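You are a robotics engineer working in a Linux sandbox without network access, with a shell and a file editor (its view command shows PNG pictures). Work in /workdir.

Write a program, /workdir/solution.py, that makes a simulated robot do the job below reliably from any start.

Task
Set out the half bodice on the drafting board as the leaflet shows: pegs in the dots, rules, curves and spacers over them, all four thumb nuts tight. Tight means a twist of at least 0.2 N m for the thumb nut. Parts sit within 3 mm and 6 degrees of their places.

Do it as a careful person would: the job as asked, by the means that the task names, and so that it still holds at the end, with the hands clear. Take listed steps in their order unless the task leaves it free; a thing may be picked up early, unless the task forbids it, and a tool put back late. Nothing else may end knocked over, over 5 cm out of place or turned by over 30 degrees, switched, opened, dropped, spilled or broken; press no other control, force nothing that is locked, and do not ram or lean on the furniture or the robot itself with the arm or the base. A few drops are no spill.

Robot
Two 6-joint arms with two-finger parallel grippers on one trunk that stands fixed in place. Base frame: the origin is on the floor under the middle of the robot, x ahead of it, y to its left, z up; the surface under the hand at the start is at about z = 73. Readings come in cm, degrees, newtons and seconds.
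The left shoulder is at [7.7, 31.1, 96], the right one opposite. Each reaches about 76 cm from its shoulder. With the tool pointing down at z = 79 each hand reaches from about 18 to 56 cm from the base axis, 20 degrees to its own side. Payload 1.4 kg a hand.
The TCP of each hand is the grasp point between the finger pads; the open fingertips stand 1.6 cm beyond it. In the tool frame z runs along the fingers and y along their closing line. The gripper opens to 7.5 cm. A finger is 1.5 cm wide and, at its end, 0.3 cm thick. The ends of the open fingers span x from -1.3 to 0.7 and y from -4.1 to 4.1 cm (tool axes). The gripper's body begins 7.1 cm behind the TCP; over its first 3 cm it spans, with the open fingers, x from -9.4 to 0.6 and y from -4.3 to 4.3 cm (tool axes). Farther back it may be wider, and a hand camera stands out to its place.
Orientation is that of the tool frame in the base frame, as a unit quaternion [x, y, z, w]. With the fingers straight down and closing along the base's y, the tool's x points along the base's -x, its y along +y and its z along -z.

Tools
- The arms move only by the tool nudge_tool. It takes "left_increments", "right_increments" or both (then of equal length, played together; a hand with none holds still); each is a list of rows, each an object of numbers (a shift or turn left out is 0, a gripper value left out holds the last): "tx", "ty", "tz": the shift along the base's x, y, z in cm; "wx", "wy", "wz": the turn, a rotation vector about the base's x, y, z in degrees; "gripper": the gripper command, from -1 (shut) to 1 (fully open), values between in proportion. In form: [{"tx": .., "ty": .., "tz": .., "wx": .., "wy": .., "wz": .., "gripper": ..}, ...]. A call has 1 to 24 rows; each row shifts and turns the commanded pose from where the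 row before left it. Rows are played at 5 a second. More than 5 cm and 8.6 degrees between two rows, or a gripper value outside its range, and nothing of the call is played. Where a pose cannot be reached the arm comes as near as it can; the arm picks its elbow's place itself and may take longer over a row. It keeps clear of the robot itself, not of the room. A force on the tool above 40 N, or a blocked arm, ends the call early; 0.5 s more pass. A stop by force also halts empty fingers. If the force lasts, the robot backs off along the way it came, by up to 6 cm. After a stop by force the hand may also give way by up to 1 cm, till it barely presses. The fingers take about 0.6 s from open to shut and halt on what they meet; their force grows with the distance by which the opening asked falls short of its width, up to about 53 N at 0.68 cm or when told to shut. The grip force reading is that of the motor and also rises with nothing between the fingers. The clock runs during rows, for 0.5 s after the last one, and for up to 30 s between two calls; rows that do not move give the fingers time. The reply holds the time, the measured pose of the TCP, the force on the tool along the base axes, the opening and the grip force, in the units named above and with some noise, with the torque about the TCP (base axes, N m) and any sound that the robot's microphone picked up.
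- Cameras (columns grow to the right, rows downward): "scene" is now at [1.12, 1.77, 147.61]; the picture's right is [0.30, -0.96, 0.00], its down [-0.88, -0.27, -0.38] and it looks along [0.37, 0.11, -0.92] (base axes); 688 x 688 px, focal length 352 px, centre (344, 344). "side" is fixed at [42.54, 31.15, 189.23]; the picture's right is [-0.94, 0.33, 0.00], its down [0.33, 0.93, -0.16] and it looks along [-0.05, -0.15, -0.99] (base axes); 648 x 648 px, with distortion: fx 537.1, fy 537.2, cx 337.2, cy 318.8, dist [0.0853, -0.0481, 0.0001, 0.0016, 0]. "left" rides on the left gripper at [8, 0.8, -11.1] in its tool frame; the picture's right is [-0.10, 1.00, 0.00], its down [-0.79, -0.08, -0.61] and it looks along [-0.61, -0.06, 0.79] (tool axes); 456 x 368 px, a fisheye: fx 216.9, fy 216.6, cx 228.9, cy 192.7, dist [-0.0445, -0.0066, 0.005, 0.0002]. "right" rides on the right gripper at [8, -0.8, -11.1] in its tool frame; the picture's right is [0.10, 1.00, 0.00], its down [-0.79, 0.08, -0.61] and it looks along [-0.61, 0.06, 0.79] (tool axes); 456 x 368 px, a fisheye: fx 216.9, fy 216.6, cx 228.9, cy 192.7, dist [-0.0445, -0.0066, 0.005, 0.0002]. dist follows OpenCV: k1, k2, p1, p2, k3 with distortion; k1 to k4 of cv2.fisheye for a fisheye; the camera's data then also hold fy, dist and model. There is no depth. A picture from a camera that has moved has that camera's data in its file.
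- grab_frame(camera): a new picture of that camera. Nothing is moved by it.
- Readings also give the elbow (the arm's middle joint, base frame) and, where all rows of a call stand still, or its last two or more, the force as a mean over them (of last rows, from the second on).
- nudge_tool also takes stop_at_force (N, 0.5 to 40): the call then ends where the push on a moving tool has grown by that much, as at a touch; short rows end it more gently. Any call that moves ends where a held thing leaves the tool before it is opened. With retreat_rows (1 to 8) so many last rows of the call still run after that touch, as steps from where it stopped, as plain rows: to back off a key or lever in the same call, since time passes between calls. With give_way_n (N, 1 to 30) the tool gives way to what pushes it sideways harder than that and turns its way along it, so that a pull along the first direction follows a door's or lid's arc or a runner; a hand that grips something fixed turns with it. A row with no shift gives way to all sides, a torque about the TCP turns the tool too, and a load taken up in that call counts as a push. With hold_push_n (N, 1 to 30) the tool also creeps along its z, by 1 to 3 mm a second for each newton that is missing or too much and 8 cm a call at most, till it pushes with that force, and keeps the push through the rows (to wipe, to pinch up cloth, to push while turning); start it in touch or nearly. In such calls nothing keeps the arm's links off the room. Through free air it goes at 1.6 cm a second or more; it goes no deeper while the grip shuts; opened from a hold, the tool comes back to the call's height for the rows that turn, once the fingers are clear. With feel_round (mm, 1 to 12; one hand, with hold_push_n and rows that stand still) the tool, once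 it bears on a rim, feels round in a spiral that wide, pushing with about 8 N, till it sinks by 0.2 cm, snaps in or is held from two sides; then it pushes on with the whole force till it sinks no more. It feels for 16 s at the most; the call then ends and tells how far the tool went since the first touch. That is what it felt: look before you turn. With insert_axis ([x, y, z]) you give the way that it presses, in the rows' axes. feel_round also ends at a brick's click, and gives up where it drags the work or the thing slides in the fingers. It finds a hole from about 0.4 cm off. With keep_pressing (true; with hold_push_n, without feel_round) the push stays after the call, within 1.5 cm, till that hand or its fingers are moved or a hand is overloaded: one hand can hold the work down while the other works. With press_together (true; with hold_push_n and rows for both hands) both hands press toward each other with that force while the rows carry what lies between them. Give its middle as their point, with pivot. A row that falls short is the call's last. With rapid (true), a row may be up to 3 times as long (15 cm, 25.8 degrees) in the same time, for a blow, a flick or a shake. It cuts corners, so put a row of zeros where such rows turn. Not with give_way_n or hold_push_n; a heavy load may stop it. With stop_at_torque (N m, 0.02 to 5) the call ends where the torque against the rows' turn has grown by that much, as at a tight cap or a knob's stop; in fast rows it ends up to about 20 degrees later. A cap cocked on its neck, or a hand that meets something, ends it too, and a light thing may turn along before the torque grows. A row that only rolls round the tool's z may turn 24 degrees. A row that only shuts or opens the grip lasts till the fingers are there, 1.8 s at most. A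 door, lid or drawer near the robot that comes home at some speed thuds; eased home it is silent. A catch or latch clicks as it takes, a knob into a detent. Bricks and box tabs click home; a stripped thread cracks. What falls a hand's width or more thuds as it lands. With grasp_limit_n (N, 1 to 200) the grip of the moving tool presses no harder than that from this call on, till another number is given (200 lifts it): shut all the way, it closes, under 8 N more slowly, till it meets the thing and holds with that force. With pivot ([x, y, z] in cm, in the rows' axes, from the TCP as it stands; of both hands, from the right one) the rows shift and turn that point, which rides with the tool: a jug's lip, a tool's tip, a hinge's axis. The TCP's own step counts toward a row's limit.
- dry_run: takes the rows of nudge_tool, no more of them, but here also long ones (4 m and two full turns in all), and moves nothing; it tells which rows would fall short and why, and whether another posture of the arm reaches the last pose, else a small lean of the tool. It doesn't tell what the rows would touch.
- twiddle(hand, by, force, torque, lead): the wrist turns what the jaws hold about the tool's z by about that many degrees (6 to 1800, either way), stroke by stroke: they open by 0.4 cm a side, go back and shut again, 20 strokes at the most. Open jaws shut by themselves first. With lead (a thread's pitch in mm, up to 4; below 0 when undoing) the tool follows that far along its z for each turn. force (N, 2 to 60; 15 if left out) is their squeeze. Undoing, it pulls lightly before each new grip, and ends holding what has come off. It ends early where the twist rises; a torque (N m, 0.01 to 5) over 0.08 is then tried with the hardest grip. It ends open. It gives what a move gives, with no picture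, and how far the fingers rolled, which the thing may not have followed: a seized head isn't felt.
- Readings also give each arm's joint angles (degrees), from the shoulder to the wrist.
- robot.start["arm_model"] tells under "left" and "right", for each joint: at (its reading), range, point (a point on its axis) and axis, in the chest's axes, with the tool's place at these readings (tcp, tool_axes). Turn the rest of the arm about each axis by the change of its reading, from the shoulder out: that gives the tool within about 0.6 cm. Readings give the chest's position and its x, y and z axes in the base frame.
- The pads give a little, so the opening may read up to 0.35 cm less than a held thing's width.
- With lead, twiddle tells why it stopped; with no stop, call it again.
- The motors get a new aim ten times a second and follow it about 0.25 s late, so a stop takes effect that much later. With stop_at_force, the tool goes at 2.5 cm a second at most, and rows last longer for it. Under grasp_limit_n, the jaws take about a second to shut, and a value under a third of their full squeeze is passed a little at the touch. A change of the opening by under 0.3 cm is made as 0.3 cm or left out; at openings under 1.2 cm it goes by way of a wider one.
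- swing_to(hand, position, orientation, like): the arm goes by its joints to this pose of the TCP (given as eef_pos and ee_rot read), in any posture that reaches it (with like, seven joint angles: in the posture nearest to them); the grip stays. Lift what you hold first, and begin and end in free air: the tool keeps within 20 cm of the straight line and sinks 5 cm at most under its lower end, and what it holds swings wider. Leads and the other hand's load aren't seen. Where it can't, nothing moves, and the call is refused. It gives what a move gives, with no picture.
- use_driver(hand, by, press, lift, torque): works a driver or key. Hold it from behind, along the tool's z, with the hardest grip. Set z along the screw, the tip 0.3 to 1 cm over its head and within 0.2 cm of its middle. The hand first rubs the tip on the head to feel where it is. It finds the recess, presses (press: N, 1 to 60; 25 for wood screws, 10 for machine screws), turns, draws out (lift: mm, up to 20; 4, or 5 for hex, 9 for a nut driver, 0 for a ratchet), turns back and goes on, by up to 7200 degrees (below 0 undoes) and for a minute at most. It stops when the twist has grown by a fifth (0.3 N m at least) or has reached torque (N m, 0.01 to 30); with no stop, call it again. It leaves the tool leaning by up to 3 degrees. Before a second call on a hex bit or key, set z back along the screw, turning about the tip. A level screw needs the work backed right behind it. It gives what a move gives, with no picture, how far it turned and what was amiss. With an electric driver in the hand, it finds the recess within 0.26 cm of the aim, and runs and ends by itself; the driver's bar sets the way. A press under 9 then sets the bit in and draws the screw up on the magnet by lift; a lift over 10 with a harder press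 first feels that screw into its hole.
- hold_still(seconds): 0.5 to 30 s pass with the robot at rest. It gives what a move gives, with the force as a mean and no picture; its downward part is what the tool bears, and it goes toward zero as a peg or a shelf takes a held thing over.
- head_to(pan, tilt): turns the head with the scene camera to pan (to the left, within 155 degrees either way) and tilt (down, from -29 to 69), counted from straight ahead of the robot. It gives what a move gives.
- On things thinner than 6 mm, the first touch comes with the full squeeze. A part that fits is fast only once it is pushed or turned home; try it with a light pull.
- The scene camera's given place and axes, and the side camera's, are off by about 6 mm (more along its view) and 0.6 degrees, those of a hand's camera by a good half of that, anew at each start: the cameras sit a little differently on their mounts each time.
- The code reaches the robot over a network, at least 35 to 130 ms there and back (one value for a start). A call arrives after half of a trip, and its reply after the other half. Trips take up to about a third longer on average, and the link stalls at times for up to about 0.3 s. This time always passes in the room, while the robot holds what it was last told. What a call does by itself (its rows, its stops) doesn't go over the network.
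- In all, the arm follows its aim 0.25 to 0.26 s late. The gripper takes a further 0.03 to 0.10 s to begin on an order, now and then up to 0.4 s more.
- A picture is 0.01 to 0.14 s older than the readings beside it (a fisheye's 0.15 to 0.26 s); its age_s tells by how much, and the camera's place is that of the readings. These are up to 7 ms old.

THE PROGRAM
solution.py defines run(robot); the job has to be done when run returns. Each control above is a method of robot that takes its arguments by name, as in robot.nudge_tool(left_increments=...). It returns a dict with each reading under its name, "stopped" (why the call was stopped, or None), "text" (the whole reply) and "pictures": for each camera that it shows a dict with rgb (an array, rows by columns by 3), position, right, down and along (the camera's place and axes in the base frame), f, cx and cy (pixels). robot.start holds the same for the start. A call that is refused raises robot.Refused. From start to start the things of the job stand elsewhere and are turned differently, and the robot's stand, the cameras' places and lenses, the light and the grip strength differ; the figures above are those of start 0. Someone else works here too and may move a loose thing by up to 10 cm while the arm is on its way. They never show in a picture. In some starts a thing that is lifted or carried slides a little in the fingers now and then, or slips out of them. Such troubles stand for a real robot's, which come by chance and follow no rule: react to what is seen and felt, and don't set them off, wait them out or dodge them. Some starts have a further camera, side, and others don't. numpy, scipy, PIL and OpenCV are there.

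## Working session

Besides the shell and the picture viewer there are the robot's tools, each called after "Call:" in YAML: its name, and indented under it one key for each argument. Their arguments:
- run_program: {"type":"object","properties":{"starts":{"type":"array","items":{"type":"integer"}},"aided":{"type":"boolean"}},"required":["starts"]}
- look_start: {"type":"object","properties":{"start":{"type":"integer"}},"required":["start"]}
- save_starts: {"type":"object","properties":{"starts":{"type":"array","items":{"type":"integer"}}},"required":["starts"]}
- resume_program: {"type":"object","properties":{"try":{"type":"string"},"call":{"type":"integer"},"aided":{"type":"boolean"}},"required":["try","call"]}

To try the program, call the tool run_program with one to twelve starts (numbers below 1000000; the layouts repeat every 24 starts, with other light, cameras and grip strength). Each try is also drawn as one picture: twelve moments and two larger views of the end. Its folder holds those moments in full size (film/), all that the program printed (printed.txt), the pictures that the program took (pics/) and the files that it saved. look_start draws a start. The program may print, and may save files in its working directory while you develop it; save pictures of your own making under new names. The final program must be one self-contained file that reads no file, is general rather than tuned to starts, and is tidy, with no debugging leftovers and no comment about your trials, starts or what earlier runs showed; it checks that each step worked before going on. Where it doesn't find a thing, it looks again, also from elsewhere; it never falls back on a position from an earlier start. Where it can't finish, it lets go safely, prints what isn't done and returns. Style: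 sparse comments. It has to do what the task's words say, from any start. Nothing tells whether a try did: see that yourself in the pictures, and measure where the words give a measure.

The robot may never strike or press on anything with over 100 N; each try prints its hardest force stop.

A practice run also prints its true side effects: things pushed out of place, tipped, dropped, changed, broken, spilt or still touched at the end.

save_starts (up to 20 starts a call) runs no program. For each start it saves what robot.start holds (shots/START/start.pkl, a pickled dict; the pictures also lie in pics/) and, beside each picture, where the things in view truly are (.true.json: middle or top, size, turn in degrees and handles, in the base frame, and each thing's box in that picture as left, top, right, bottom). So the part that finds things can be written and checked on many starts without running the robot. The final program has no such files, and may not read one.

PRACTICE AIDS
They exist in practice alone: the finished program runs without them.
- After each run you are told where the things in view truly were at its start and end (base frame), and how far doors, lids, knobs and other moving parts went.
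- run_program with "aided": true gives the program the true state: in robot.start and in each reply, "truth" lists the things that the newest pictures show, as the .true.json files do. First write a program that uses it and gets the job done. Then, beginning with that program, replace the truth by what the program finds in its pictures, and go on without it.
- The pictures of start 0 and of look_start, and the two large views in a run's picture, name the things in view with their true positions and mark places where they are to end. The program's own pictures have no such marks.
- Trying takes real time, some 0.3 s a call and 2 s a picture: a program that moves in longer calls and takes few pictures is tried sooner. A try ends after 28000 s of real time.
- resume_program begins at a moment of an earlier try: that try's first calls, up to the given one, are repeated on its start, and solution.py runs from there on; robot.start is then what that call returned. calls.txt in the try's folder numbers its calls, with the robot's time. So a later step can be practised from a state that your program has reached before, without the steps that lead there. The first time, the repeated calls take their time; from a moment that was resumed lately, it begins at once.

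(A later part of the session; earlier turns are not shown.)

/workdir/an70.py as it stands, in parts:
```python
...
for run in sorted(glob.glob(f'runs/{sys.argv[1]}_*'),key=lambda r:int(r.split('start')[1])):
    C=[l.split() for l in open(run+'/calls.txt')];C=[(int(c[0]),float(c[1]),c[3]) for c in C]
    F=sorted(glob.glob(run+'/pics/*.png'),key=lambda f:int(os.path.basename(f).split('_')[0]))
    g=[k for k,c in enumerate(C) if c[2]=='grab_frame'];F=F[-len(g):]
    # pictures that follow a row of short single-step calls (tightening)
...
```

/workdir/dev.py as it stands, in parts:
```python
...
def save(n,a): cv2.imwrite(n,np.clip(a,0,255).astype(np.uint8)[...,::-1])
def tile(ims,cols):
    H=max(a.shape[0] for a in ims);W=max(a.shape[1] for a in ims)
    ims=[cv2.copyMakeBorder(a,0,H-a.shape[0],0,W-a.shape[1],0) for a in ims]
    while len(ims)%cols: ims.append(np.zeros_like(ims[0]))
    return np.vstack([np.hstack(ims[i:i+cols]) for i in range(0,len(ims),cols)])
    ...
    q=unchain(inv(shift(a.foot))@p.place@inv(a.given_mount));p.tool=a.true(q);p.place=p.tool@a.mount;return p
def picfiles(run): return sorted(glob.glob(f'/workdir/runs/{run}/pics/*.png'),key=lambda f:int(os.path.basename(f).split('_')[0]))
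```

View /workdir/v/a.png

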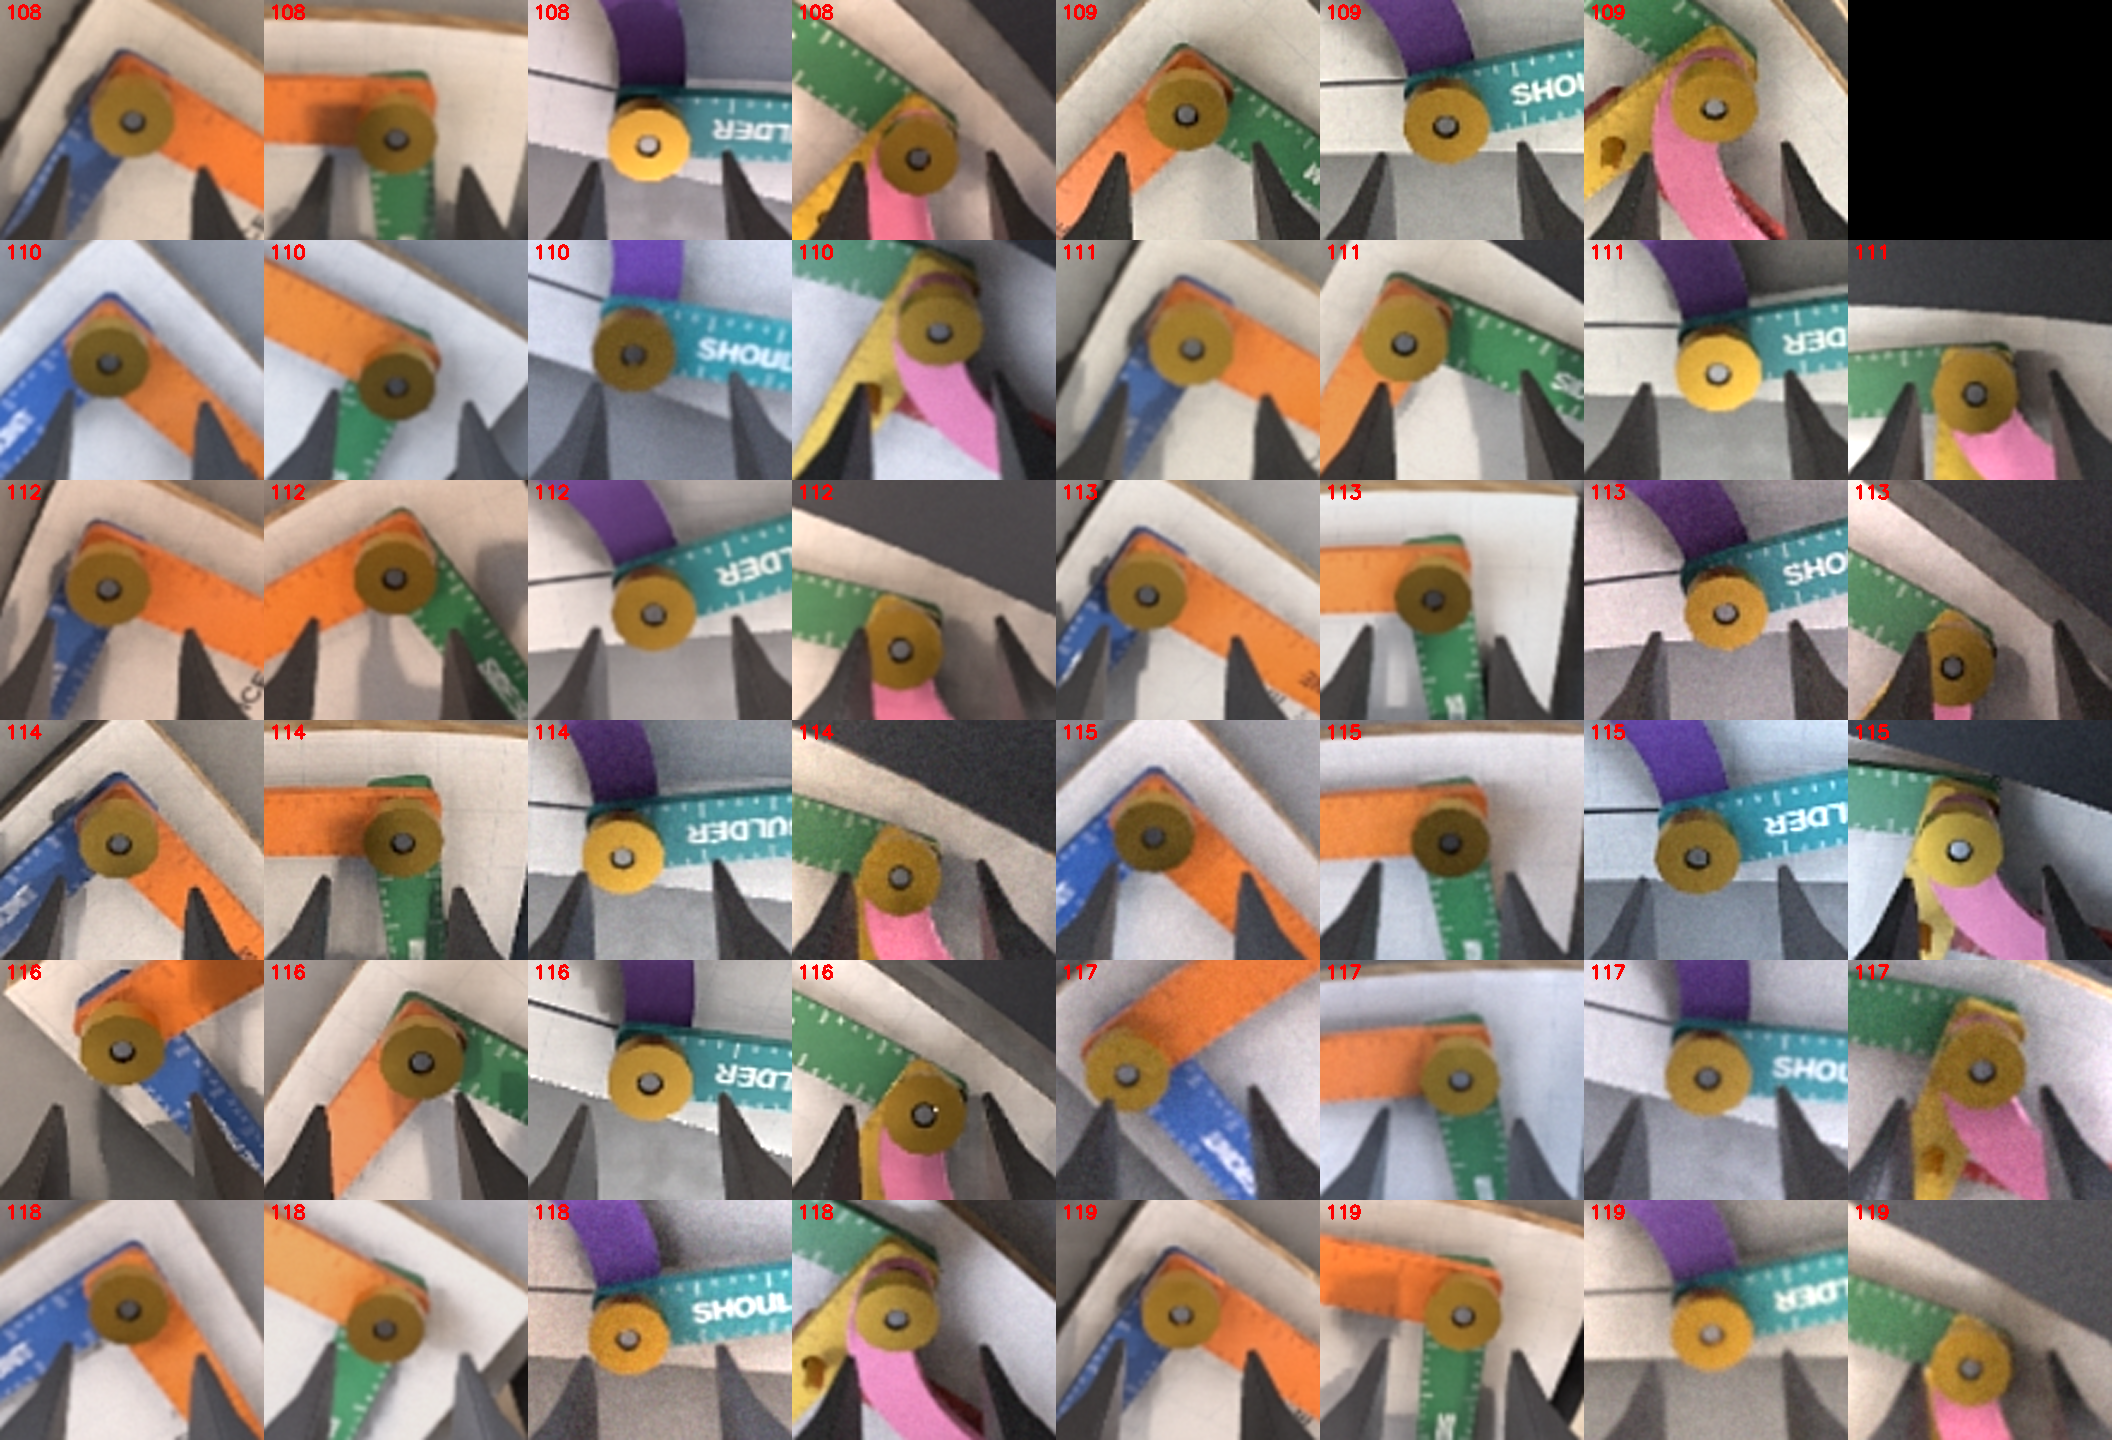

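```bash
cd /workdir && python3 - <<'E'
from dev import *
run='runs/045_start109'
C=[l.split() for l in open(run+'/calls.txt')];C=[(int(c[0]),float(c[1]),c[3]) for c in C]
F=sorted(glob.glob(run+'/pics/*.png'),key=lambda f:int(os.path.basename(f).split('_')[0]))
g=[k for k,c in enumerate(C) if c[2]=='grab_frame'];F=F[-len(g):]
ims=[]
for f,k in zip(F,g):
    n=int(os.path.basename(f).split('_')[0])
    if 865<n<965:
        print(os.path.basename(f),C[k],end='; ')
        if 'scene' not in f:
            im=cv2.imread(f)[...,::-1].astype(np.float32);im=cv2.resize(im[95:215,160:300],None,fx=2.4,fy=2.4,interpolation=cv2.INTER_CUBIC);im*=235/np.percentile(im,98)
            im=np.ascontiguousarray(im);cv2.putText(im,os.path.basename(f)[:-4],(5,18),0,.6,(255,0,0),2);ims.append(im)
save('v/a.png',tile(ims[-10:],5))
print();print([(c[0],round(c[1]-p[1],1),c[2][0]) for p,c in zip(C[825:895],C[826:896])])
E
```

```text
869_right.png (809, 1400.7, 'grab_frame'); 871_right.png (811, 1403.0, 'grab_frame'); 876_right.png (815, 1408.1, 'grab_frame'); 892_left.png (831, 1455.6, 'grab_frame'); 897_scene.png (836, 1467.6, 'grab_frame'); 927_left.png (865, 1583.7, 'grab_frame'); 932_scene.png (870, 1595.7, 'grab_frame'); 948_left.png (886, 1625.5, 'grab_frame'); 954_right.png (892, 1645.6, 'grab_frame'); 956_right.png (894, 1648.2, 'grab_frame'); 959_right.png (897, 1651.3, 'grab_frame'); 
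[(827, 5.3, 'n'), (828, 1.4, 'n'), (829, 1.9, 'n'), (830, 1.2, 'n'), (831, 0.1, 'g'), (832, 1.5, 'n'), (833, 1.1, 'n'), (834, 5.4, 'n'), (835, 3.9, 'n'), (836, 0.1, 'g'), (837, 6.0, 'n'), (838, 3.8, 'n'), (839, 2.5, 'n'), (840, 2.7, 'n'), (841, 3.9, 'n'), (842, 5.0, 'n'), (843, 3.9, 'n'), (844, 5.0, 'n'), (845, 4.5, 'n'), (846, 5.1, 'n'), (847, 5.4, 'n'), (848, 5.5, 'n'), (849, 4.3, 'n'), (850, 5.0, 'n'), (851, 3.9, 'n'), (852, 4.8, 'n'), (853, 5.1, 'n'), (854, 5.0, 'n'), (855, 3.9, 'n'), (856, 5.0, 'n'), (857, 5.9, 'n'), (858, 1.8, 'n'), (859, 5.4, 'n'), (860, 5.0, 'n'), (861, 3.5, 'n'), (862, 1.4, 'n'), (863, 1.6, 'n'), (864, 1.1, 'n'), (865, 0.1, 'g'), (866, 1.5, 'n'), (867, 1.0, 'n'), (868, 5.5, 'n'), (869, 3.8, 'n'), (870, 0.2, 'g'), (871, 6.0, 'n'), (872, 4.0, 'n'), (873, 2.5, 'n'), (874, 2.2, 'n'), (875, 1.4, 'n'), (876, 2.0, 'n'), (877, 1.2, 'n'), (878, 1.3, 'n'), (879, 1.2, 'n'), (880, 1.3, 'n'), (881, 1.2, 'n'), (882, 1.2, 'n'), (883, 1.5, 'n'), (884, 1.4, 'n'), (885, 1.3, 'n'), (886, 0.1, 'g'), (887, 6.3, 'n'), (888, 4.0, 'n'), (889, 5.6, 'n'), (890, 3.0, 'n'), (891, 1.1, 'n'), (892, 0.1, 'g'), (893, 2.5, 'n'), (894, 0.1, 'g'), (895, 1.3, 'n'), (896, 1.7, 'n')]
```

View /workdir/v/a.png

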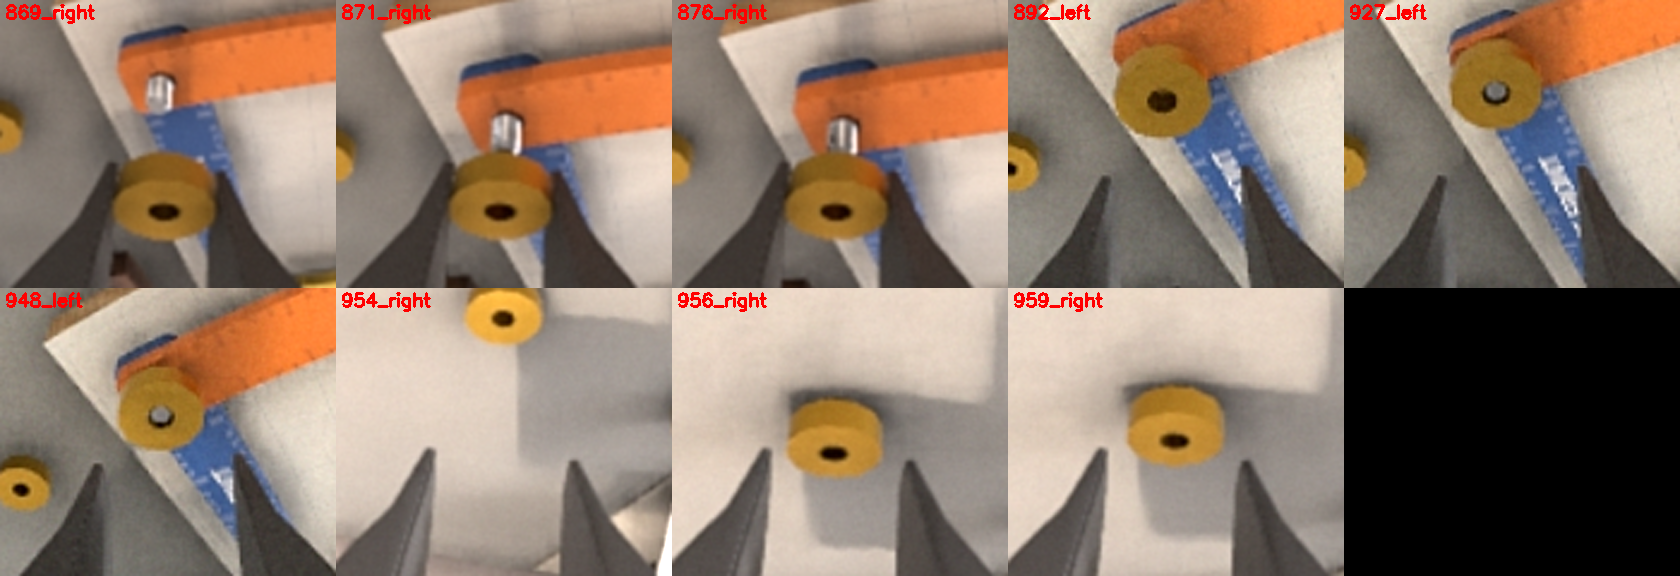

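Call:
run_program:
  starts: [120,121,122,123,124,125,126,127,128,129,130,131]
  aided: false

```text
start 120: the program ran to its end; ended at 3523 s after 1760 calls; force stops 0; side effects: none; picture: runs/046_start120/film.png
truly, at the start (base frame, cm): drafting board middle [31.7, 17.3, 75.9], turned -93.0 degrees; brass peg middle [52.7, 38.1, 75.8], turned 99.0 degrees; brass peg middle [53.3, 34.2, 75.8], turned 99.0 degrees; brass peg middle [53.9, 30.2, 75.8], turned 99.0 degrees; brass peg middle [54.5, 26.3, 75.8], turned 99.0 degrees; brass peg middle [55.1, 22.3, 75.8], turned 99.0 degrees; blue centre line rule middle [34.4, 45.2, 73.4], turned -3.0 degrees; red armhole line rule middle [27.7, 58.7, 73.4], turned -7.0 degrees; green side seam rule middle [27.6, -11.7, 73.4], turned -6.0 degrees; yellow chest line rule middle [29.1, 51.3, 73.4], turned 178.0 degrees; orange waist line rule middle [42.0, 66.0, 73.4], turned 8.0 degrees; purple neckline curve middle [21.8, -23.1, 73.4], turned -95.0 degrees; teal shoulder rule middle [45.5, -26.1, 73.4], turned -92.0 degrees; pink armhole curve middle [34.3, -23.7, 73.4], turned -97.0 degrees; black spacer middle [56.1, 1.0, 73.4], turned 150.0 degrees; black spacer middle [58.7, -17.0, 73.4], turned 103.0 degrees
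truly, at the end (base frame, cm): drafting board middle [31.7, 17.3, 75.9], turned -93.0 degrees; brass peg middle [44.3, 29.4, 76.0], turned 42.0 degrees; brass peg middle [43.7, 14.2, 76.0], turned -14.0 degrees; brass peg middle [25.6, 35.3, 76.0], turned -138.0 degrees; brass peg middle [25.1, 25.2, 76.0], turned -48.0 degrees; brass peg middle [24.6, 15.0, 76.0], turned -48.0 degrees; blue centre line rule middle [43.6, 12.9, 75.6], turned -92.0 degrees; red armhole line rule middle [25.1, 25.1, 75.6], turned -93.0 degrees; green side seam rule middle [20.4, 6.3, 75.6], turned -84.0 degrees; yellow chest line rule middle [31.7, 14.7, 76.4], turned 177.0 degrees; orange waist line rule middle [32.0, -3.1, 76.4], turned -3.0 degrees; purple neckline curve middle [40.0, 33.3, 76.5], turned -93.0 degrees; teal shoulder rule middle [45.5, -26.1, 73.4], turned -92.0 degrees; pink armhole curve middle [34.6, -22.4, 73.4], turned -140.0 degrees; black spacer middle [35.9, 37.4, 75.6], turned -172.0 degrees; black spacer middle [25.1, 25.1, 76.4], turned 160.0 degrees
Trying again for the pink part: the pink slipped out of the fingers.
Trying again for the pink part: the pink is not where it was.
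Trying again for the pink part: the pink is not where it was.
Trying again for the pink part: the pink is not where it was.
Trying again for the pink part: nothing for the pink part is in sight and in reach.
Trying again for the pink part: the pink is not where it was.
Trying again for the pink part: the pink is not where it was.
Trying again for the pink part: the pink is not where it was.
Trying again for the pink part: nothing for the pink part is in sight and in reach.
Trying again for the pink part: the pink is not where it was.
Trying again for the pink part: the pink is not where it was.
Trying again for the pink part: the pink is not where it was.
Trying again for the pink part: nothing for the pink part is in sight and in reach.
Trying again for the pink part: the pink is not where it was.
Trying again for the pink part: the pink is not where it was.
Trying again for the pink part: the pink is not where it was.
Gave up: the pink part could not be set. Not done: the pink part, the teal part, the thumb nut at the waist point, the thumb nut at the side point, the thumb nut at the nape point, the thumb nut at the under point.

start 121: the program ran to its end; ended at 2217 s after 1153 calls; force stops 0; side effects: none; picture: runs/046_start121/film.png
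truly, at the start (base frame, cm): drafting board middle [37.1, 5.7, 75.9], turned -89.0 degrees; brass peg middle [57.1, 29.6, 75.8], turned 106.0 degrees; brass peg middle [58.2, 25.7, 75.8], turned 106.0 degrees; brass peg middle [59.3, 21.9, 75.8], turned 106.0 degrees; brass peg middle [60.5, 18.1, 75.8], turned 106.0 degrees; brass peg middle [61.6, 14.2, 75.8], turned 106.0 degrees; blue centre line rule middle [43.6, 35.9, 73.4], turned -3.0 degrees; red armhole line rule middle [36.4, 47.8, 73.4], turned 1.0 degrees; green side seam rule middle [32.0, -22.9, 73.4], turned -4.0 degrees; yellow chest line rule middle [43.2, 42.4, 73.4], turned -177.0 degrees; orange waist line rule middle [39.8, 59.7, 73.4], turned -21.0 degrees; purple neckline curve middle [28.4, -33.3, 73.4], turned -90.0 degrees; teal shoulder rule middle [51.4, -26.7, 73.4], turned 84.0 degrees; pink armhole curve middle [47.1, -42.6, 73.4], turned 126.0 degrees; black spacer middle [56.1, -12.1, 73.4], turned -28.0 degrees; black spacer middle [56.2, 3.5, 73.4], turned 136.0 degrees
truly, at the end (base frame, cm): drafting board middle [37.0, 5.7, 75.9], turned -90.0 degrees; brass peg middle [49.0, 18.5, 76.0], turned 88.0 degrees; brass peg middle [49.2, 3.2, 76.0], turned 80.0 degrees; brass peg middle [29.9, 23.4, 76.0], turned 60.0 degrees; brass peg middle [30.0, 13.3, 76.0], turned 64.0 degrees; brass peg middle [30.1, 3.1, 76.0], turned 60.0 degrees; blue centre line rule middle [49.2, 2.0, 75.6], turned -90.0 degrees; red armhole line rule middle [30.0, 13.3, 75.6], turned -89.0 degrees; green side seam rule middle [26.3, -5.9, 75.6], turned 98.0 degrees; yellow chest line rule middle [37.1, 3.2, 76.4], turned -180.0 degrees; orange waist line rule middle [38.4, -14.6, 76.4],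 turned 1.0 degrees; purple neckline curve middle [44.6, 22.2, 76.4], turned -90.0 degrees; teal shoulder rule middle [35.0, 24.8, 77.2], turned 15.0 degrees; pink armhole curve middle [27.5, 8.2, 77.2], turned -89.0 degrees; black spacer middle [29.9, 23.4, 76.4], turned 23.0 degrees; black spacer middle [40.1, 26.0, 75.6], turned 157.0 degrees
The half bodice is set out and its nuts are tight.

start 122: the program ran to its end; ended at 2834 s after 1552 calls; force stops 0; side effects: none; picture: runs/046_start122/film.png
truly, at the start (base frame, cm): drafting board middle [36.7, 18.2, 75.9], turned -93.0 degrees; brass peg middle [57.9, 40.3, 75.8], turned 95.0 degrees; brass peg middle [58.3, 36.3, 75.8], turned 95.0 degrees; brass peg middle [58.6, 32.3, 75.8], turned 95.0 degrees; brass peg middle [59.0, 28.3, 75.8], turned 95.0 degrees; brass peg middle [59.3, 24.4, 75.8], turned 95.0 degrees; blue centre line rule middle [41.5, 45.5, 73.4], turned 0.0 degrees; red armhole line rule middle [33.8, 60.7, 73.4], turned -8.0 degrees; green side seam rule middle [33.5, -10.5, 73.4], turned 7.0 degrees; yellow chest line rule middle [33.9, 50.3, 73.4], turned -180.0 degrees; orange waist line rule middle [39.1, 67.2, 73.4], turned 176.0 degrees; purple neckline curve middle [29.9, -25.5, 73.4], turned -101.0 degrees; teal shoulder rule middle [55.9, -21.9, 73.4], turned 44.0 degrees; pink armhole curve middle [43.4, -22.1, 73.4], turned -94.0 degrees; black spacer middle [58.6, 17.0, 73.4], turned 78.0 degrees; black spacer middle [56.0, 10.4, 73.4], turned 124.0 degrees
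truly, at the end (base frame, cm): drafting board middle [36.7, 18.2, 75.9], turned -93.0 degrees; brass peg middle [48.6, 15.1, 76.0], turned 42.0 degrees; brass peg middle [30.6, 36.3, 76.0], turned 12.0 degrees; brass peg middle [49.4, 30.3, 76.0], turned 94.0 degrees; brass peg middle [30.1, 26.2, 76.0], turned -18.0 degrees; brass peg middle [29.6, 16.0, 76.0], turned -48.0 degrees; blue centre line rule middle [48.6, 13.8, 75.6], turned -93.0 degrees; red armhole line rule middle [30.2, 26.2, 75.6], turned -93.0 degrees; green side seam rule middle [25.3, 7.2, 75.6], turned 95.0 degrees; yellow chest line rule middle [36.6, 15.6, 76.4], turned 177.0 degrees; orange waist line rule middle [37.0, -2.1, 76.4], turned 177.0 degrees; purple neckline curve middle [45.1, 34.4, 76.4], turned -93.0 degrees; teal shoulder rule middle [35.6, 37.4, 77.2], turned 11.0 degrees; pink armhole curve middle [27.3, 21.2, 77.2], turned -93.0 degrees; black spacer middle [30.6, 36.3, 76.4], turned -4.0 degrees; black spacer middle [40.9, 38.4, 75.6], turned 161.0 degrees
Trying again for the orange part: the orange slipped out of the fingers.
Trying again for the purple part: the purple does not go on.
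Trying again for the thumb nut at the under point: the hand could not swing round the nut.
The half bodice is set out and its nuts are tight.

start 123: the program ran to its end; ended at 2185 s after 1032 calls; force stops 0; side effects: none; picture: runs/046_start123/film.png
truly, at the start (base frame, cm): drafting board middle [32.6, 13.0, 75.9], turned -91.0 degrees; brass peg middle [54.7, 31.9, 75.8], turned 84.0 degrees; brass peg middle [54.3, 27.9, 75.8], turned 84.0 degrees; brass peg middle [53.9, 23.9, 75.8], turned 84.0 degrees; brass peg middle [53.5, 20.0, 75.8], turned 84.0 degrees; brass peg middle [53.1, 16.0, 75.8], turned 84.0 degrees; blue centre line rule middle [38.9, 41.9, 73.4], turned 0.0 degrees; red armhole line rule middle [31.5, 50.9, 73.4], turned 1.0 degrees; green side seam rule middle [38.7, -13.9, 73.4], turned -1.0 degrees; yellow chest line rule middle [35.0, 46.1, 73.4], turned -180.0 degrees; orange waist line rule middle [41.2, 59.7, 73.4], turned -178.0 degrees; purple neckline curve middle [22.1, -26.0, 73.4], turned -90.0 degrees; teal shoulder rule middle [38.1, -24.3, 73.4], turned 24.0 degrees; pink armhole curve middle [42.3, -40.2, 73.4], turned 169.0 degrees; black spacer middle [52.9, 47.2, 73.4], turned 124.0 degrees; black spacer middle [51.9, -4.9, 73.4], turned 53.0 degrees
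truly, at the end (base frame, cm): drafting board middle [32.6, 13.0, 75.9], turned -91.0 degrees; brass peg middle [25.7, 20.8, 76.0], turned -65.0 degrees; brass peg middle [25.9, 30.9, 76.0], turned 44.0 degrees; brass peg middle [44.6, 10.3, 76.0], turned 136.0 degrees; brass peg middle [44.9, 25.5, 76.0], turned 74.0 degrees; brass peg middle [25.5, 10.6, 76.0], turned -65.0 degrees; blue centre line rule middle [44.5, 9.1, 75.6], turned -91.0 degrees; red armhole line rule middle [25.8, 20.8, 75.6], turned -91.0 degrees; green side seam rule middle [21.5, 1.7, 75.6], turned 97.0 degrees; yellow chest line rule middle [32.6, 10.5, 76.4], turned 179.0 degrees; orange waist line rule middle [33.4, -7.3, 76.4], turned 179.0 degrees; purple neckline curve middle [40.5, 29.5, 76.4], turned -91.0 degrees; teal shoulder rule middle [30.9, 32.1, 77.2], turned 13.0 degrees; pink armhole curve middle [23.1, 15.8, 77.2], turned -91.0 degrees; black spacer middle [36.1, 33.3, 75.6], turned 1.0 degrees; black spacer middle [25.7, 20.8, 76.4], turned 92.0 degrees
The half bodice is set out and its nuts are tight.

start 124: the program ran to its end; ended at 2392 s after 1219 calls; force stops 0; side effects: none; picture: runs/046_start124/film.png
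truly, at the start (base frame, cm): drafting board middle [37.3, 11.6, 75.9], turned -88.0 degrees; brass peg middle [57.7, 35.5, 75.8], turned 90.0 degrees; brass peg middle [57.6, 31.5, 75.8], turned 90.0 degrees; brass peg middle [57.6, 27.5, 75.8], turned 90.0 degrees; brass peg middle [57.6, 23.5, 75.8], turned 90.0 degrees; brass peg middle [57.6, 19.5, 75.8], turned 90.0 degrees; blue centre line rule middle [39.3, 40.8, 73.4], turned 1.0 degrees; red armhole line rule middle [32.4, 53.5, 73.4], turned -3.0 degrees; green side seam rule middle [32.0, -18.3, 73.4], turned 0.0 degrees; yellow chest line rule middle [46.0, 47.0, 73.4], turned -180.0 degrees; orange waist line rule middle [47.9, 60.0, 73.4], turned 175.0 degrees; purple neckline curve middle [29.1, -30.0, 73.4], turned -75.0 degrees; teal shoulder rule middle [59.7, -26.8, 73.4], turned -47.0 degrees; pink armhole curve middle [41.4, -31.1, 73.4], turned -89.0 degrees; black spacer middle [59.1, -1.4, 73.4], turned 41.0 degrees; black spacer middle [57.9, 10.4, 73.4], turned 124.0 degrees
truly, at the end (base frame, cm): drafting board middle [37.1, 12.1, 75.9], turned -87.0 degrees; brass peg middle [29.3, 29.5, 76.0], turned 18.0 degrees; brass peg middle [49.3, 10.1, 76.0], turned 82.0 degrees; brass peg middle [48.6, 25.3, 76.0], turned 77.0 degrees; brass peg middle [29.7, 19.4, 76.0], turned 47.0 degrees; brass peg middle [30.2, 9.2, 76.0], turned 50.0 degrees; blue centre line rule middle [49.3, 8.9, 75.6], turned -87.0 degrees; red armhole line rule middle [29.8, 19.3, 75.6], turned -88.0 degrees; green side seam rule middle [26.8, 0.1, 75.6], turned 101.0 degrees; yellow chest line rule middle [37.3, 9.5, 76.4], turned -177.0 degrees; orange waist line rule middle [39.2, -8.1, 76.4], turned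 -177.0 degrees; purple neckline curve middle [43.9, 28.9, 76.4], turned -88.0 degrees; teal shoulder rule middle [34.2, 31.0, 77.2], turned 17.0 degrees; pink armhole curve middle [27.4, 14.2, 77.2], turned -87.0 degrees; black spacer middle [29.7, 19.4, 76.4], turned 74.0 degrees; black spacer middle [39.4, 32.5, 75.6], turned 146.0 degrees
Trying again for the yellow part: the yellow slipped out of the fingers.
The half bodice is set out and its nuts are tight.

start 125: the program ran to its end; ended at 2485 s after 1267 calls; force stops 0; side effects: none; picture: runs/046_start125/film.png
truly, at the start (base frame, cm): drafting board middle [33.5, 17.0, 75.9], turned -90.0 degrees; brass peg middle [55.9, 33.8, 75.8], turned 91.0 degrees; brass peg middle [56.0, 29.8, 75.8], turned 91.0 degrees; brass peg middle [56.1, 25.8, 75.8], turned 91.0 degrees; brass peg middle [56.1, 21.8, 75.8], turned 91.0 degrees; brass peg middle [56.2, 17.8, 75.8], turned 91.0 degrees; blue centre line rule middle [39.7, 46.0, 73.4], turned 0.0 degrees; red armhole line rule middle [33.0, 56.9, 73.4], turned 1.0 degrees; green side seam rule middle [29.8, -11.9, 73.4], turned -6.0 degrees; yellow chest line rule middle [41.5, 51.8, 73.4], turned -179.0 degrees; orange waist line rule middle [32.5, 67.1, 73.4], turned 151.0 degrees; purple neckline curve middle [22.3, -21.9, 73.4], turned -84.0 degrees; teal shoulder rule middle [47.2, -16.9, 73.4], turned 69.0 degrees; pink armhole curve middle [37.9, -27.2, 73.4], turned -87.0 degrees; black spacer middle [53.6, 1.5, 73.4], turned 74.0 degrees; black spacer middle [53.2, 6.8, 73.4], turned 4.0 degrees
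truly, at the end (base frame, cm): drafting board middle [33.4, 17.0, 75.9], turned -90.0 degrees; brass peg middle [45.5, 29.7, 76.0], turned 178.0 degrees; brass peg middle [45.5, 14.5, 76.0], turned -42.0 degrees; brass peg middle [26.5, 34.8, 76.0], turned -134.0 degrees; brass peg middle [26.4, 24.7, 76.0], turned -21.0 degrees; brass peg middle [26.4, 14.5, 76.0], turned -27.0 degrees; blue centre line rule middle [45.5, 13.3, 75.6], turned -90.0 degrees; red armhole line rule middle [26.5, 24.6, 75.6], turned -90.0 degrees; green side seam rule middle [22.6, 5.5, 75.6], turned -82.0 degrees; yellow chest line rule middle [33.5, 14.5, 76.4], turned 180.0 degrees; orange waist line rule middle [34.6, -3.3, 76.4], turned 180.0 degrees; purple neckline curve middle [41.1, 33.6, 76.4], turned -90.0 degrees; teal shoulder rule middle [31.5, 36.1, 77.2], turned 14.0 degrees; pink armhole curve middle [24.0, 19.6, 77.2], turned -90.0 degrees; black spacer middle [26.4, 34.7, 76.4], turned 152.0 degrees; black spacer middle [36.7, 37.4, 75.6], turned 35.0 degrees
The half bodice is set out and its nuts are tight.

start 126: the program ran to its end; ended at 2281 s after 1183 calls; force stops 0; side effects: none; picture: runs/046_start126/film.png
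truly, at the start (base frame, cm): drafting board middle [37.7, 13.1, 75.9], turned -90.0 degrees; brass peg middle [58.3, 33.6, 75.8], turned 85.0 degrees; brass peg middle [57.9, 29.6, 75.8], turned 85.0 degrees; brass peg middle [57.6, 25.6, 75.8], turned 85.0 degrees; brass peg middle [57.3, 21.6, 75.8], turned 85.0 degrees; brass peg middle [57.0, 17.6, 75.8], turned 85.0 degrees; blue centre line rule middle [46.0, 40.5, 73.4], turned 1.0 degrees; red armhole line rule middle [45.9, 51.3, 73.4], turned -4.0 degrees; green side seam rule middle [33.9, -17.4, 73.4], turned 6.0 degrees; yellow chest line rule middle [34.7, 46.1, 73.4], turned -179.0 degrees; orange waist line rule middle [39.2, 59.4, 73.4], turned -15.0 degrees; purple neckline curve middle [29.3, -31.0, 73.4], turned -165.0 degrees; teal shoulder rule middle [53.9, -19.9, 73.4], turned -110.0 degrees; pink armhole curve middle [43.4, -38.2, 73.4], turned 113.0 degrees; black spacer middle [63.1, 8.4, 73.4], turned -83.0 degrees; black spacer middle [55.8, 12.3, 73.4], turned -14.0 degrees
truly, at the end (base frame, cm): drafting board middle [37.7, 13.1, 75.9], turned -90.0 degrees; brass peg middle [30.7, 10.6, 76.0], turned 44.0 degrees; brass peg middle [30.8, 20.8, 76.0], turned 45.0 degrees; brass peg middle [49.7, 10.4, 76.0], turned 61.0 degrees; brass peg middle [49.9, 25.7, 76.0], turned 105.0 degrees; brass peg middle [30.9, 30.9, 76.0], turned 134.0 degrees; blue centre line rule middle [49.7, 9.3, 75.6], turned -90.0 degrees; red armhole line rule middle [30.9, 20.7, 75.6], turned -91.0 degrees; green side seam rule middle [26.8, 1.7, 75.6], turned 98.0 degrees; yellow chest line rule middle [37.7, 10.5, 76.4], turned 179.0 degrees; orange waist line rule middle [38.7, -7.2, 76.4],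 turned 0.0 degrees; purple neckline curve middle [45.5, 29.6, 76.4], turned -90.0 degrees; teal shoulder rule middle [35.9, 32.2, 77.2], turned -167.0 degrees; pink armhole curve middle [28.2, 15.8, 77.2], turned -91.0 degrees; black spacer middle [30.8, 20.8, 76.4], turned -142.0 degrees; black spacer middle [41.1, 33.4, 75.6], turned 13.0 degrees
The half bodice is set out and its nuts are tight.

start 127: the program ran to its end; ended at 2725 s after 1495 calls; force stops 0; side effects: none; picture: runs/046_start127/film.png
truly, at the start (base frame, cm): drafting board middle [33.7, 22.0, 75.9], turned -91.0 degrees; brass peg middle [55.2, 43.5, 75.8], turned 91.0 degrees; brass peg middle [55.3, 39.5, 75.8], turned 91.0 degrees; brass peg middle [55.4, 35.5, 75.8], turned 91.0 degrees; brass peg middle [55.5, 31.5, 75.8], turned 91.0 degrees; brass peg middle [55.6, 27.5, 75.8], turned 91.0 degrees; blue centre line rule middle [50.4, 49.7, 73.4], turned 0.0 degrees; red armhole line rule middle [40.3, 62.3, 73.4], turned 7.0 degrees; green side seam rule middle [29.3, -5.8, 73.4], turned -2.0 degrees; yellow chest line rule middle [34.8, 55.6, 73.4], turned 179.0 degrees; orange waist line rule middle [43.0, 72.0, 73.4], turned -21.0 degrees; purple neckline curve middle [25.2, -15.0, 73.4], turned -81.0 degrees; teal shoulder rule middle [48.2, -20.2, 73.4], turned -156.0 degrees; pink armhole curve middle [64.1, -21.1, 73.4], turned 172.0 degrees; black spacer middle [52.6, 17.9, 73.4], turned -78.0 degrees; black spacer middle [53.0, 1.6, 73.4], turned -167.0 degrees
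truly, at the end (base frame, cm): drafting board middle [33.6, 22.0, 75.9], turned -91.0 degrees; brass peg middle [26.6, 19.5, 76.0], turned 164.0 degrees; brass peg middle [26.7, 29.7, 76.0], turned 164.0 degrees; brass peg middle [26.9, 39.8, 76.0], turned -136.0 degrees; brass peg middle [45.6, 19.2, 76.0], turned 109.0 degrees; brass peg middle [45.8, 34.5, 76.0], turned -166.0 degrees; blue centre line rule middle [45.6, 18.0, 75.6], turned -91.0 degrees; red armhole line rule middle [26.8, 29.6, 75.6], turned -91.0 degrees; green side seam rule middle [22.7, 10.6, 75.6], turned -82.0 degrees; yellow chest line rule middle [33.6, 19.3, 76.4], turned 179.0 degrees; orange waist line rule middle [34.5, 1.7, 76.4], turned 179.0 degrees; purple neckline curve middle [41.4, 38.4, 76.4], turned -91.0 degrees; teal shoulder rule middle [31.9, 41.1, 77.2], turned -167.0 degrees; pink armhole curve middle [24.1, 24.7, 77.2], turned -91.0 degrees; black spacer middle [37.0, 42.2, 75.6], turned 20.0 degrees; black spacer middle [26.7, 29.6, 76.4], turned 152.0 degrees
Trying again for the peg at the shoulder point: the peg does not go on.
The half bodice is set out and its nuts are tight.

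start 128: the program ran to its end; ended at 2635 s after 1360 calls; force stops 0; side effects: none; picture: runs/046_start128/film.png
truly, at the start (base frame, cm): drafting board middle [31.6, 17.4, 75.9], turned -91.0 degrees; brass peg middle [53.1, 38.6, 75.8], turned 102.0 degrees; brass peg middle [53.9, 34.7, 75.8], turned 102.0 degrees; brass peg middle [54.7, 30.8, 75.8], turned 102.0 degrees; brass peg middle [55.6, 26.9, 75.8], turned 102.0 degrees; brass peg middle [56.4, 23.0, 75.8], turned 102.0 degrees; blue centre line rule middle [35.2, 45.7, 73.4], turned 0.0 degrees; red armhole line rule middle [35.8, 67.2, 73.4], turned 179.0 degrees; green side seam rule middle [26.1, -11.6, 73.4], turned -5.0 degrees; yellow chest line rule middle [46.3, 52.7, 73.4], turned 168.0 degrees; orange waist line rule middle [32.8, 61.4, 73.4], turned 180.0 degrees; purple neckline curve middle [26.5, -29.8, 73.4], turned -33.0 degrees; teal shoulder rule middle [43.5, -18.7, 73.4], turned -67.0 degrees; pink armhole curve middle [48.4, -33.6, 73.4], turned -178.0 degrees; black spacer middle [53.5, 5.4, 73.4], turned 72.0 degrees; black spacer middle [53.5, 12.7, 73.4], turned -51.0 degrees
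truly, at the end (base frame, cm): drafting board middle [31.5, 17.4, 75.9], turned -91.0 degrees; brass peg middle [43.9, 29.8, 76.0], turned 14.0 degrees; brass peg middle [43.6, 14.6, 76.0], turned -16.0 degrees; brass peg middle [25.0, 35.3, 76.0], turned 14.0 degrees; brass peg middle [24.7, 25.1, 76.0], turned -17.0 degrees; brass peg middle [24.5, 15.0, 76.0], turned 14.0 degrees; blue centre line rule middle [43.6, 13.3, 75.6], turned -91.0 degrees; red armhole line rule middle [24.8, 25.0, 75.6], turned 89.0 degrees; green side seam rule middle [20.5, 6.2, 75.6], turned -83.0 degrees; yellow chest line rule middle [31.6, 14.8, 76.4], turned 179.0 degrees; orange waist line rule middle [32.3, -3.0, 76.4], turned 179.0 degrees; purple neckline curve middle [39.5, 33.7, 76.4], turned -91.0 degrees; teal shoulder rule middle [30.0, 36.5, 77.2], turned 13.0 degrees; pink armhole curve middle [22.1, 20.1, 77.2], turned -91.0 degrees; black spacer middle [25.0, 35.2, 76.4], turned -127.0 degrees; black spacer middle [35.1, 37.5, 75.6], turned -134.0 degrees
Trying again for the purple part: the purple slipped out of the fingers.
Trying again for the thumb nut at the under point: the fingers did not close on the nut.
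The half bodice is set out and its nuts are tight.

start 129: the program ran to its end; ended at 2188 s after 1080 calls; force stops 0; side effects: none; picture: runs/046_start129/film.png
truly, at the start (base frame, cm): drafting board middle [36.8, 12.4, 75.9], turned -89.0 degrees; brass peg middle [58.4, 35.5, 75.8], turned 89.0 degrees; brass peg middle [58.3, 31.5, 75.8], turned 89.0 degrees; brass peg middle [58.3, 27.5, 75.8], turned 89.0 degrees; brass peg middle [58.2, 23.5, 75.8], turned 89.0 degrees; brass peg middle [58.1, 19.5, 75.8], turned 89.0 degrees; blue centre line rule middle [41.5, 40.5, 73.4], turned 0.0 degrees; red armhole line rule middle [36.7, 53.3, 73.4], turned 1.0 degrees; green side seam rule middle [31.3, -17.6, 73.4], turned 4.0 degrees; yellow chest line rule middle [47.6, 46.7, 73.4], turned -180.0 degrees; orange waist line rule middle [39.2, 61.8, 73.4], turned -175.0 degrees; purple neckline curve middle [29.8, -28.8, 73.4], turned -94.0 degrees; teal shoulder rule middle [58.5, -33.7, 73.4], turned -61.0 degrees; pink armhole curve middle [44.5, -37.2, 73.4], turned 118.0 degrees; black spacer middle [56.3, 14.0, 73.4], turned 26.0 degrees; black spacer middle [56.8, -10.5, 73.4], turned 151.0 degrees
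truly, at the end (base frame, cm): drafting board middle [36.8, 12.4, 75.9], turned -89.0 degrees; brass peg middle [29.8, 9.8, 76.0], turned 166.0 degrees; brass peg middle [29.8, 19.9, 76.0], turned 28.0 degrees; brass peg middle [29.7, 30.1, 76.0], turned -135.0 degrees; brass peg middle [48.9, 9.9, 76.0], turned 70.0 degrees; brass peg middle [48.7, 25.2, 76.0], turned 77.0 degrees; blue centre line rule middle [48.9, 8.7, 75.6], turned -89.0 degrees; red armhole line rule middle [29.7, 20.0, 75.6], turned -90.0 degrees; green side seam rule middle [26.1, 0.7, 75.6], turned 99.0 degrees; yellow chest line rule middle [36.9, 9.8, 76.4], turned -179.0 degrees; orange waist line rule middle [38.2, -7.9, 76.4], turned -179.0 degrees; purple neckline curve middle [44.3, 29.0, 76.4], turned -89.0 degrees; teal shoulder rule middle [34.6, 31.4, 77.2], turned 14.0 degrees; pink armhole curve middle [27.3, 14.9, 77.2], turned -90.0 degrees; black spacer middle [39.8, 32.7, 75.6], turned 28.0 degrees; black spacer middle [29.8, 20.0, 76.4], turned -170.0 degrees
The half bodice is set out and its nuts are tight.

start 130: the program ran to its end; ended at 2486 s after 1293 calls; force stops 0; side effects: none; picture: runs/046_start130/film.png
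truly, at the start (base frame, cm): drafting board middle [33.1, 12.1, 75.9], turned -93.0 degrees; brass peg middle [56.1, 33.4, 75.8], turned 86.0 degrees; brass peg middle [55.9, 29.4, 75.8], turned 86.0 degrees; brass peg middle [55.6, 25.5, 75.8], turned 86.0 degrees; brass peg middle [55.3, 21.5, 75.8], turned 86.0 degrees; brass peg middle [55.0, 17.5, 75.8], turned 86.0 degrees; blue centre line rule middle [39.8, 40.7, 73.4], turned 1.0 degrees; red armhole line rule middle [27.8, 50.9, 73.4], turned 0.0 degrees; green side seam rule middle [29.8, -18.0, 73.4], turned 1.0 degrees; yellow chest line rule middle [39.7, 46.1, 73.4], turned 180.0 degrees; orange waist line rule middle [44.8, 58.9, 73.4], turned 14.0 degrees; purple neckline curve middle [25.1, -27.4, 73.4], turned -78.0 degrees; teal shoulder rule middle [47.5, -25.4, 73.4], turned 96.0 degrees; pink armhole curve middle [37.4, -27.4, 73.4], turned -90.0 degrees; black spacer middle [56.4, 1.6, 73.4], turned -19.0 degrees; black spacer middle [58.6, 12.6, 73.4], turned 7.0 degrees
truly, at the end (base frame, cm): drafting board middle [33.0, 12.1, 75.9], turned -93.0 degrees; brass peg middle [26.5, 20.1, 76.0], turned -48.0 degrees; brass peg middle [25.9, 10.0, 76.0], turned 149.0 degrees; brass peg middle [45.8, 24.2, 76.0], turned -17.0 degrees; brass peg middle [44.9, 8.9, 76.0], turned -38.0 degrees; brass peg middle [27.0, 30.3, 76.0], turned 12.0 degrees; blue centre line rule middle [44.9, 7.7, 75.6], turned -93.0 degrees; red armhole line rule middle [26.4, 20.1, 75.6], turned -93.0 degrees; green side seam rule middle [21.6, 1.3, 75.6], turned 95.0 degrees; yellow chest line rule middle [33.0, 9.6, 76.4], turned 177.0 degrees; orange waist line rule middle [33.1, -8.2, 76.4], turned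 -3.0 degrees; purple neckline curve middle [41.6, 28.3, 76.4], turned -93.0 degrees; teal shoulder rule middle [32.1, 31.3, 77.2], turned -170.0 degrees; pink armhole curve middle [23.7, 15.2, 77.2], turned -93.0 degrees; black spacer middle [27.0, 30.2, 76.4], turned -83.0 degrees; black spacer middle [26.4, 20.1, 76.4], turned -42.0 degrees
The half bodice is set out and its nuts are tight.

start 131: the program ran to its end; ended at 2452 s after 1292 calls; force stops 0; side effects: none; picture: runs/046_start131/film.png
truly, at the start (base frame, cm): drafting board middle [36.2, 20.6, 75.9], turned -89.0 degrees; brass peg middle [58.5, 34.4, 75.8], turned 81.0 degrees; brass peg middle [57.8, 30.4, 75.8], turned 81.0 degrees; brass peg middle [57.2, 26.5, 75.8], turned 81.0 degrees; brass peg middle [56.6, 22.5, 75.8], turned 81.0 degrees; brass peg middle [56.0, 18.5, 75.8], turned 81.0 degrees; blue centre line rule middle [39.7, 50.3, 73.4], turned -2.0 degrees; red armhole line rule middle [32.3, 63.4, 73.4], turned 2.0 degrees; green side seam rule middle [34.8, -7.3, 73.4], turned 1.0 degrees; yellow chest line rule middle [40.0, 56.1, 73.4], turned 180.0 degrees; orange waist line rule middle [37.4, 70.0, 73.4], turned -6.0 degrees; purple neckline curve middle [28.5, -16.7, 73.4], turned -101.0 degrees; teal shoulder rule middle [53.9, -28.8, 73.4], turned 29.0 degrees; pink armhole curve middle [42.1, -17.5, 73.4], turned -90.0 degrees; black spacer middle [58.2, 3.2, 73.4], turned 88.0 degrees; black spacer middle [56.2, 9.8, 73.4], turned 56.0 degrees
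truly, at the end (base frame, cm): drafting board middle [36.1, 20.5, 75.9], turned -89.0 degrees; brass peg middle [29.2, 17.8, 76.0], turned 46.0 degrees; brass peg middle [48.2, 18.1, 76.0], turned 74.0 degrees; blue centre line rule middle [48.2, 16.8, 75.6], turned -89.0 degrees; red armhole line rule middle [29.0, 28.1, 75.6], turned -90.0 degrees; green side seam rule middle [25.4, 8.9, 75.6], turned 99.0 degrees; yellow chest line rule middle [36.2, 18.0, 76.4], turned -179.0 degrees; orange waist line rule middle [37.5, 0.2, 76.4], turned 0.0 degrees; purple neckline curve middle [43.5, 37.1, 76.4], turned -90.0 degrees; teal shoulder rule middle [33.9, 39.6, 77.2], turned 15.0 degrees; pink armhole curve middle [26.5, 23.0, 77.2], turned -89.0 degrees; black spacer middle [28.9, 38.2, 76.4], turned 77.0 degrees; black spacer middle [39.1, 40.9, 75.6], turned 95.0 degrees; black spacer middle [28.9, 28.1, 76.4], turned 88.0 degrees; thumb nut middle [48.4, 0.3, 77.5], turned 158.0 degrees; thumb nut middle [39.0, 40.9, 78.3], turned 5.0 degrees
The half bodice is set out and its nuts are tight.
```

```bash
cd /workdir && python3 - <<'E'
from dev import *
run='runs/046_start120'
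C=[l.split() for l in open(run+'/calls.txt')];C=[(int(c[0]),float(c[1]),c[3]) for c in C]
F=sorted(glob.glob(run+'/pics/*.png'),key=lambda f:int(os.path.basename(f).split('_')[0]))
g=[k for k,c in enumerate(C) if c[2]=='grab_frame'];F=F[-len(g):]
L=[(os.path.basename(f)[:-4],C[k][0],int(C[k][1])) for f,k in zip(F,g)]
sc=[i for i,l in enumerate(L) if 'scene' in l[0]]
print([L[i] for i in sc]);i0=[i for i in sc if L[i][2]>900][0];print(L[i0-10:i0+22])
E
```

```text
[('004_scene', 3, 9), ('142_scene', 115, 252), ('771_scene', 715, 1232), ('791_scene', 735, 1276), ('811_scene', 755, 1320), ('831_scene', 775, 1364), ('1109_scene', 1047, 1960), ('1129_scene', 1067, 2004), ('1149_scene', 1087, 2048), ('1169_scene', 1107, 2093), ('1445_scene', 1379, 2687), ('1465_scene', 1399, 2731), ('1485_scene', 1419, 2775), ('1505_scene', 1439, 2818), ('1780_scene', 1711, 3412), ('1800_scene', 1731, 3456), ('1820_scene', 1751, 3500)]
[('712_left', 658, 1132), ('717_left', 663, 1139), ('726_left', 671, 1150), ('738_left', 683, 1168), ('744_right', 689, 1185), ('746_right', 691, 1187), ('749_right', 694, 1190), ('761_right', 705, 1207), ('764_right', 708, 1213), ('768_right', 712, 1224), ('771_scene', 715, 1232), ('775_right', 719, 1243), ('777_right', 721, 1244), ('781_right', 725, 1250), ('784_right', 728, 1256), ('788_right', 732, 1266), ('791_scene', 735, 1276), ('795_right', 739, 1287), ('797_right', 741, 1289), ('801_right', 745, 1294), ('804_right', 748, 1300), ('808_right', 752, 1310), ('811_scene', 755, 1320), ('815_right', 759, 1331), ('817_right', 761, 1332), ('821_right', 765, 1338), ('824_right', 768, 1344), ('828_right', 772, 1354), ('831_scene', 775, 1364), ('835_left', 779, 1375), ('838_left', 782, 1381), ('842_left', 786, 1391)]
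```

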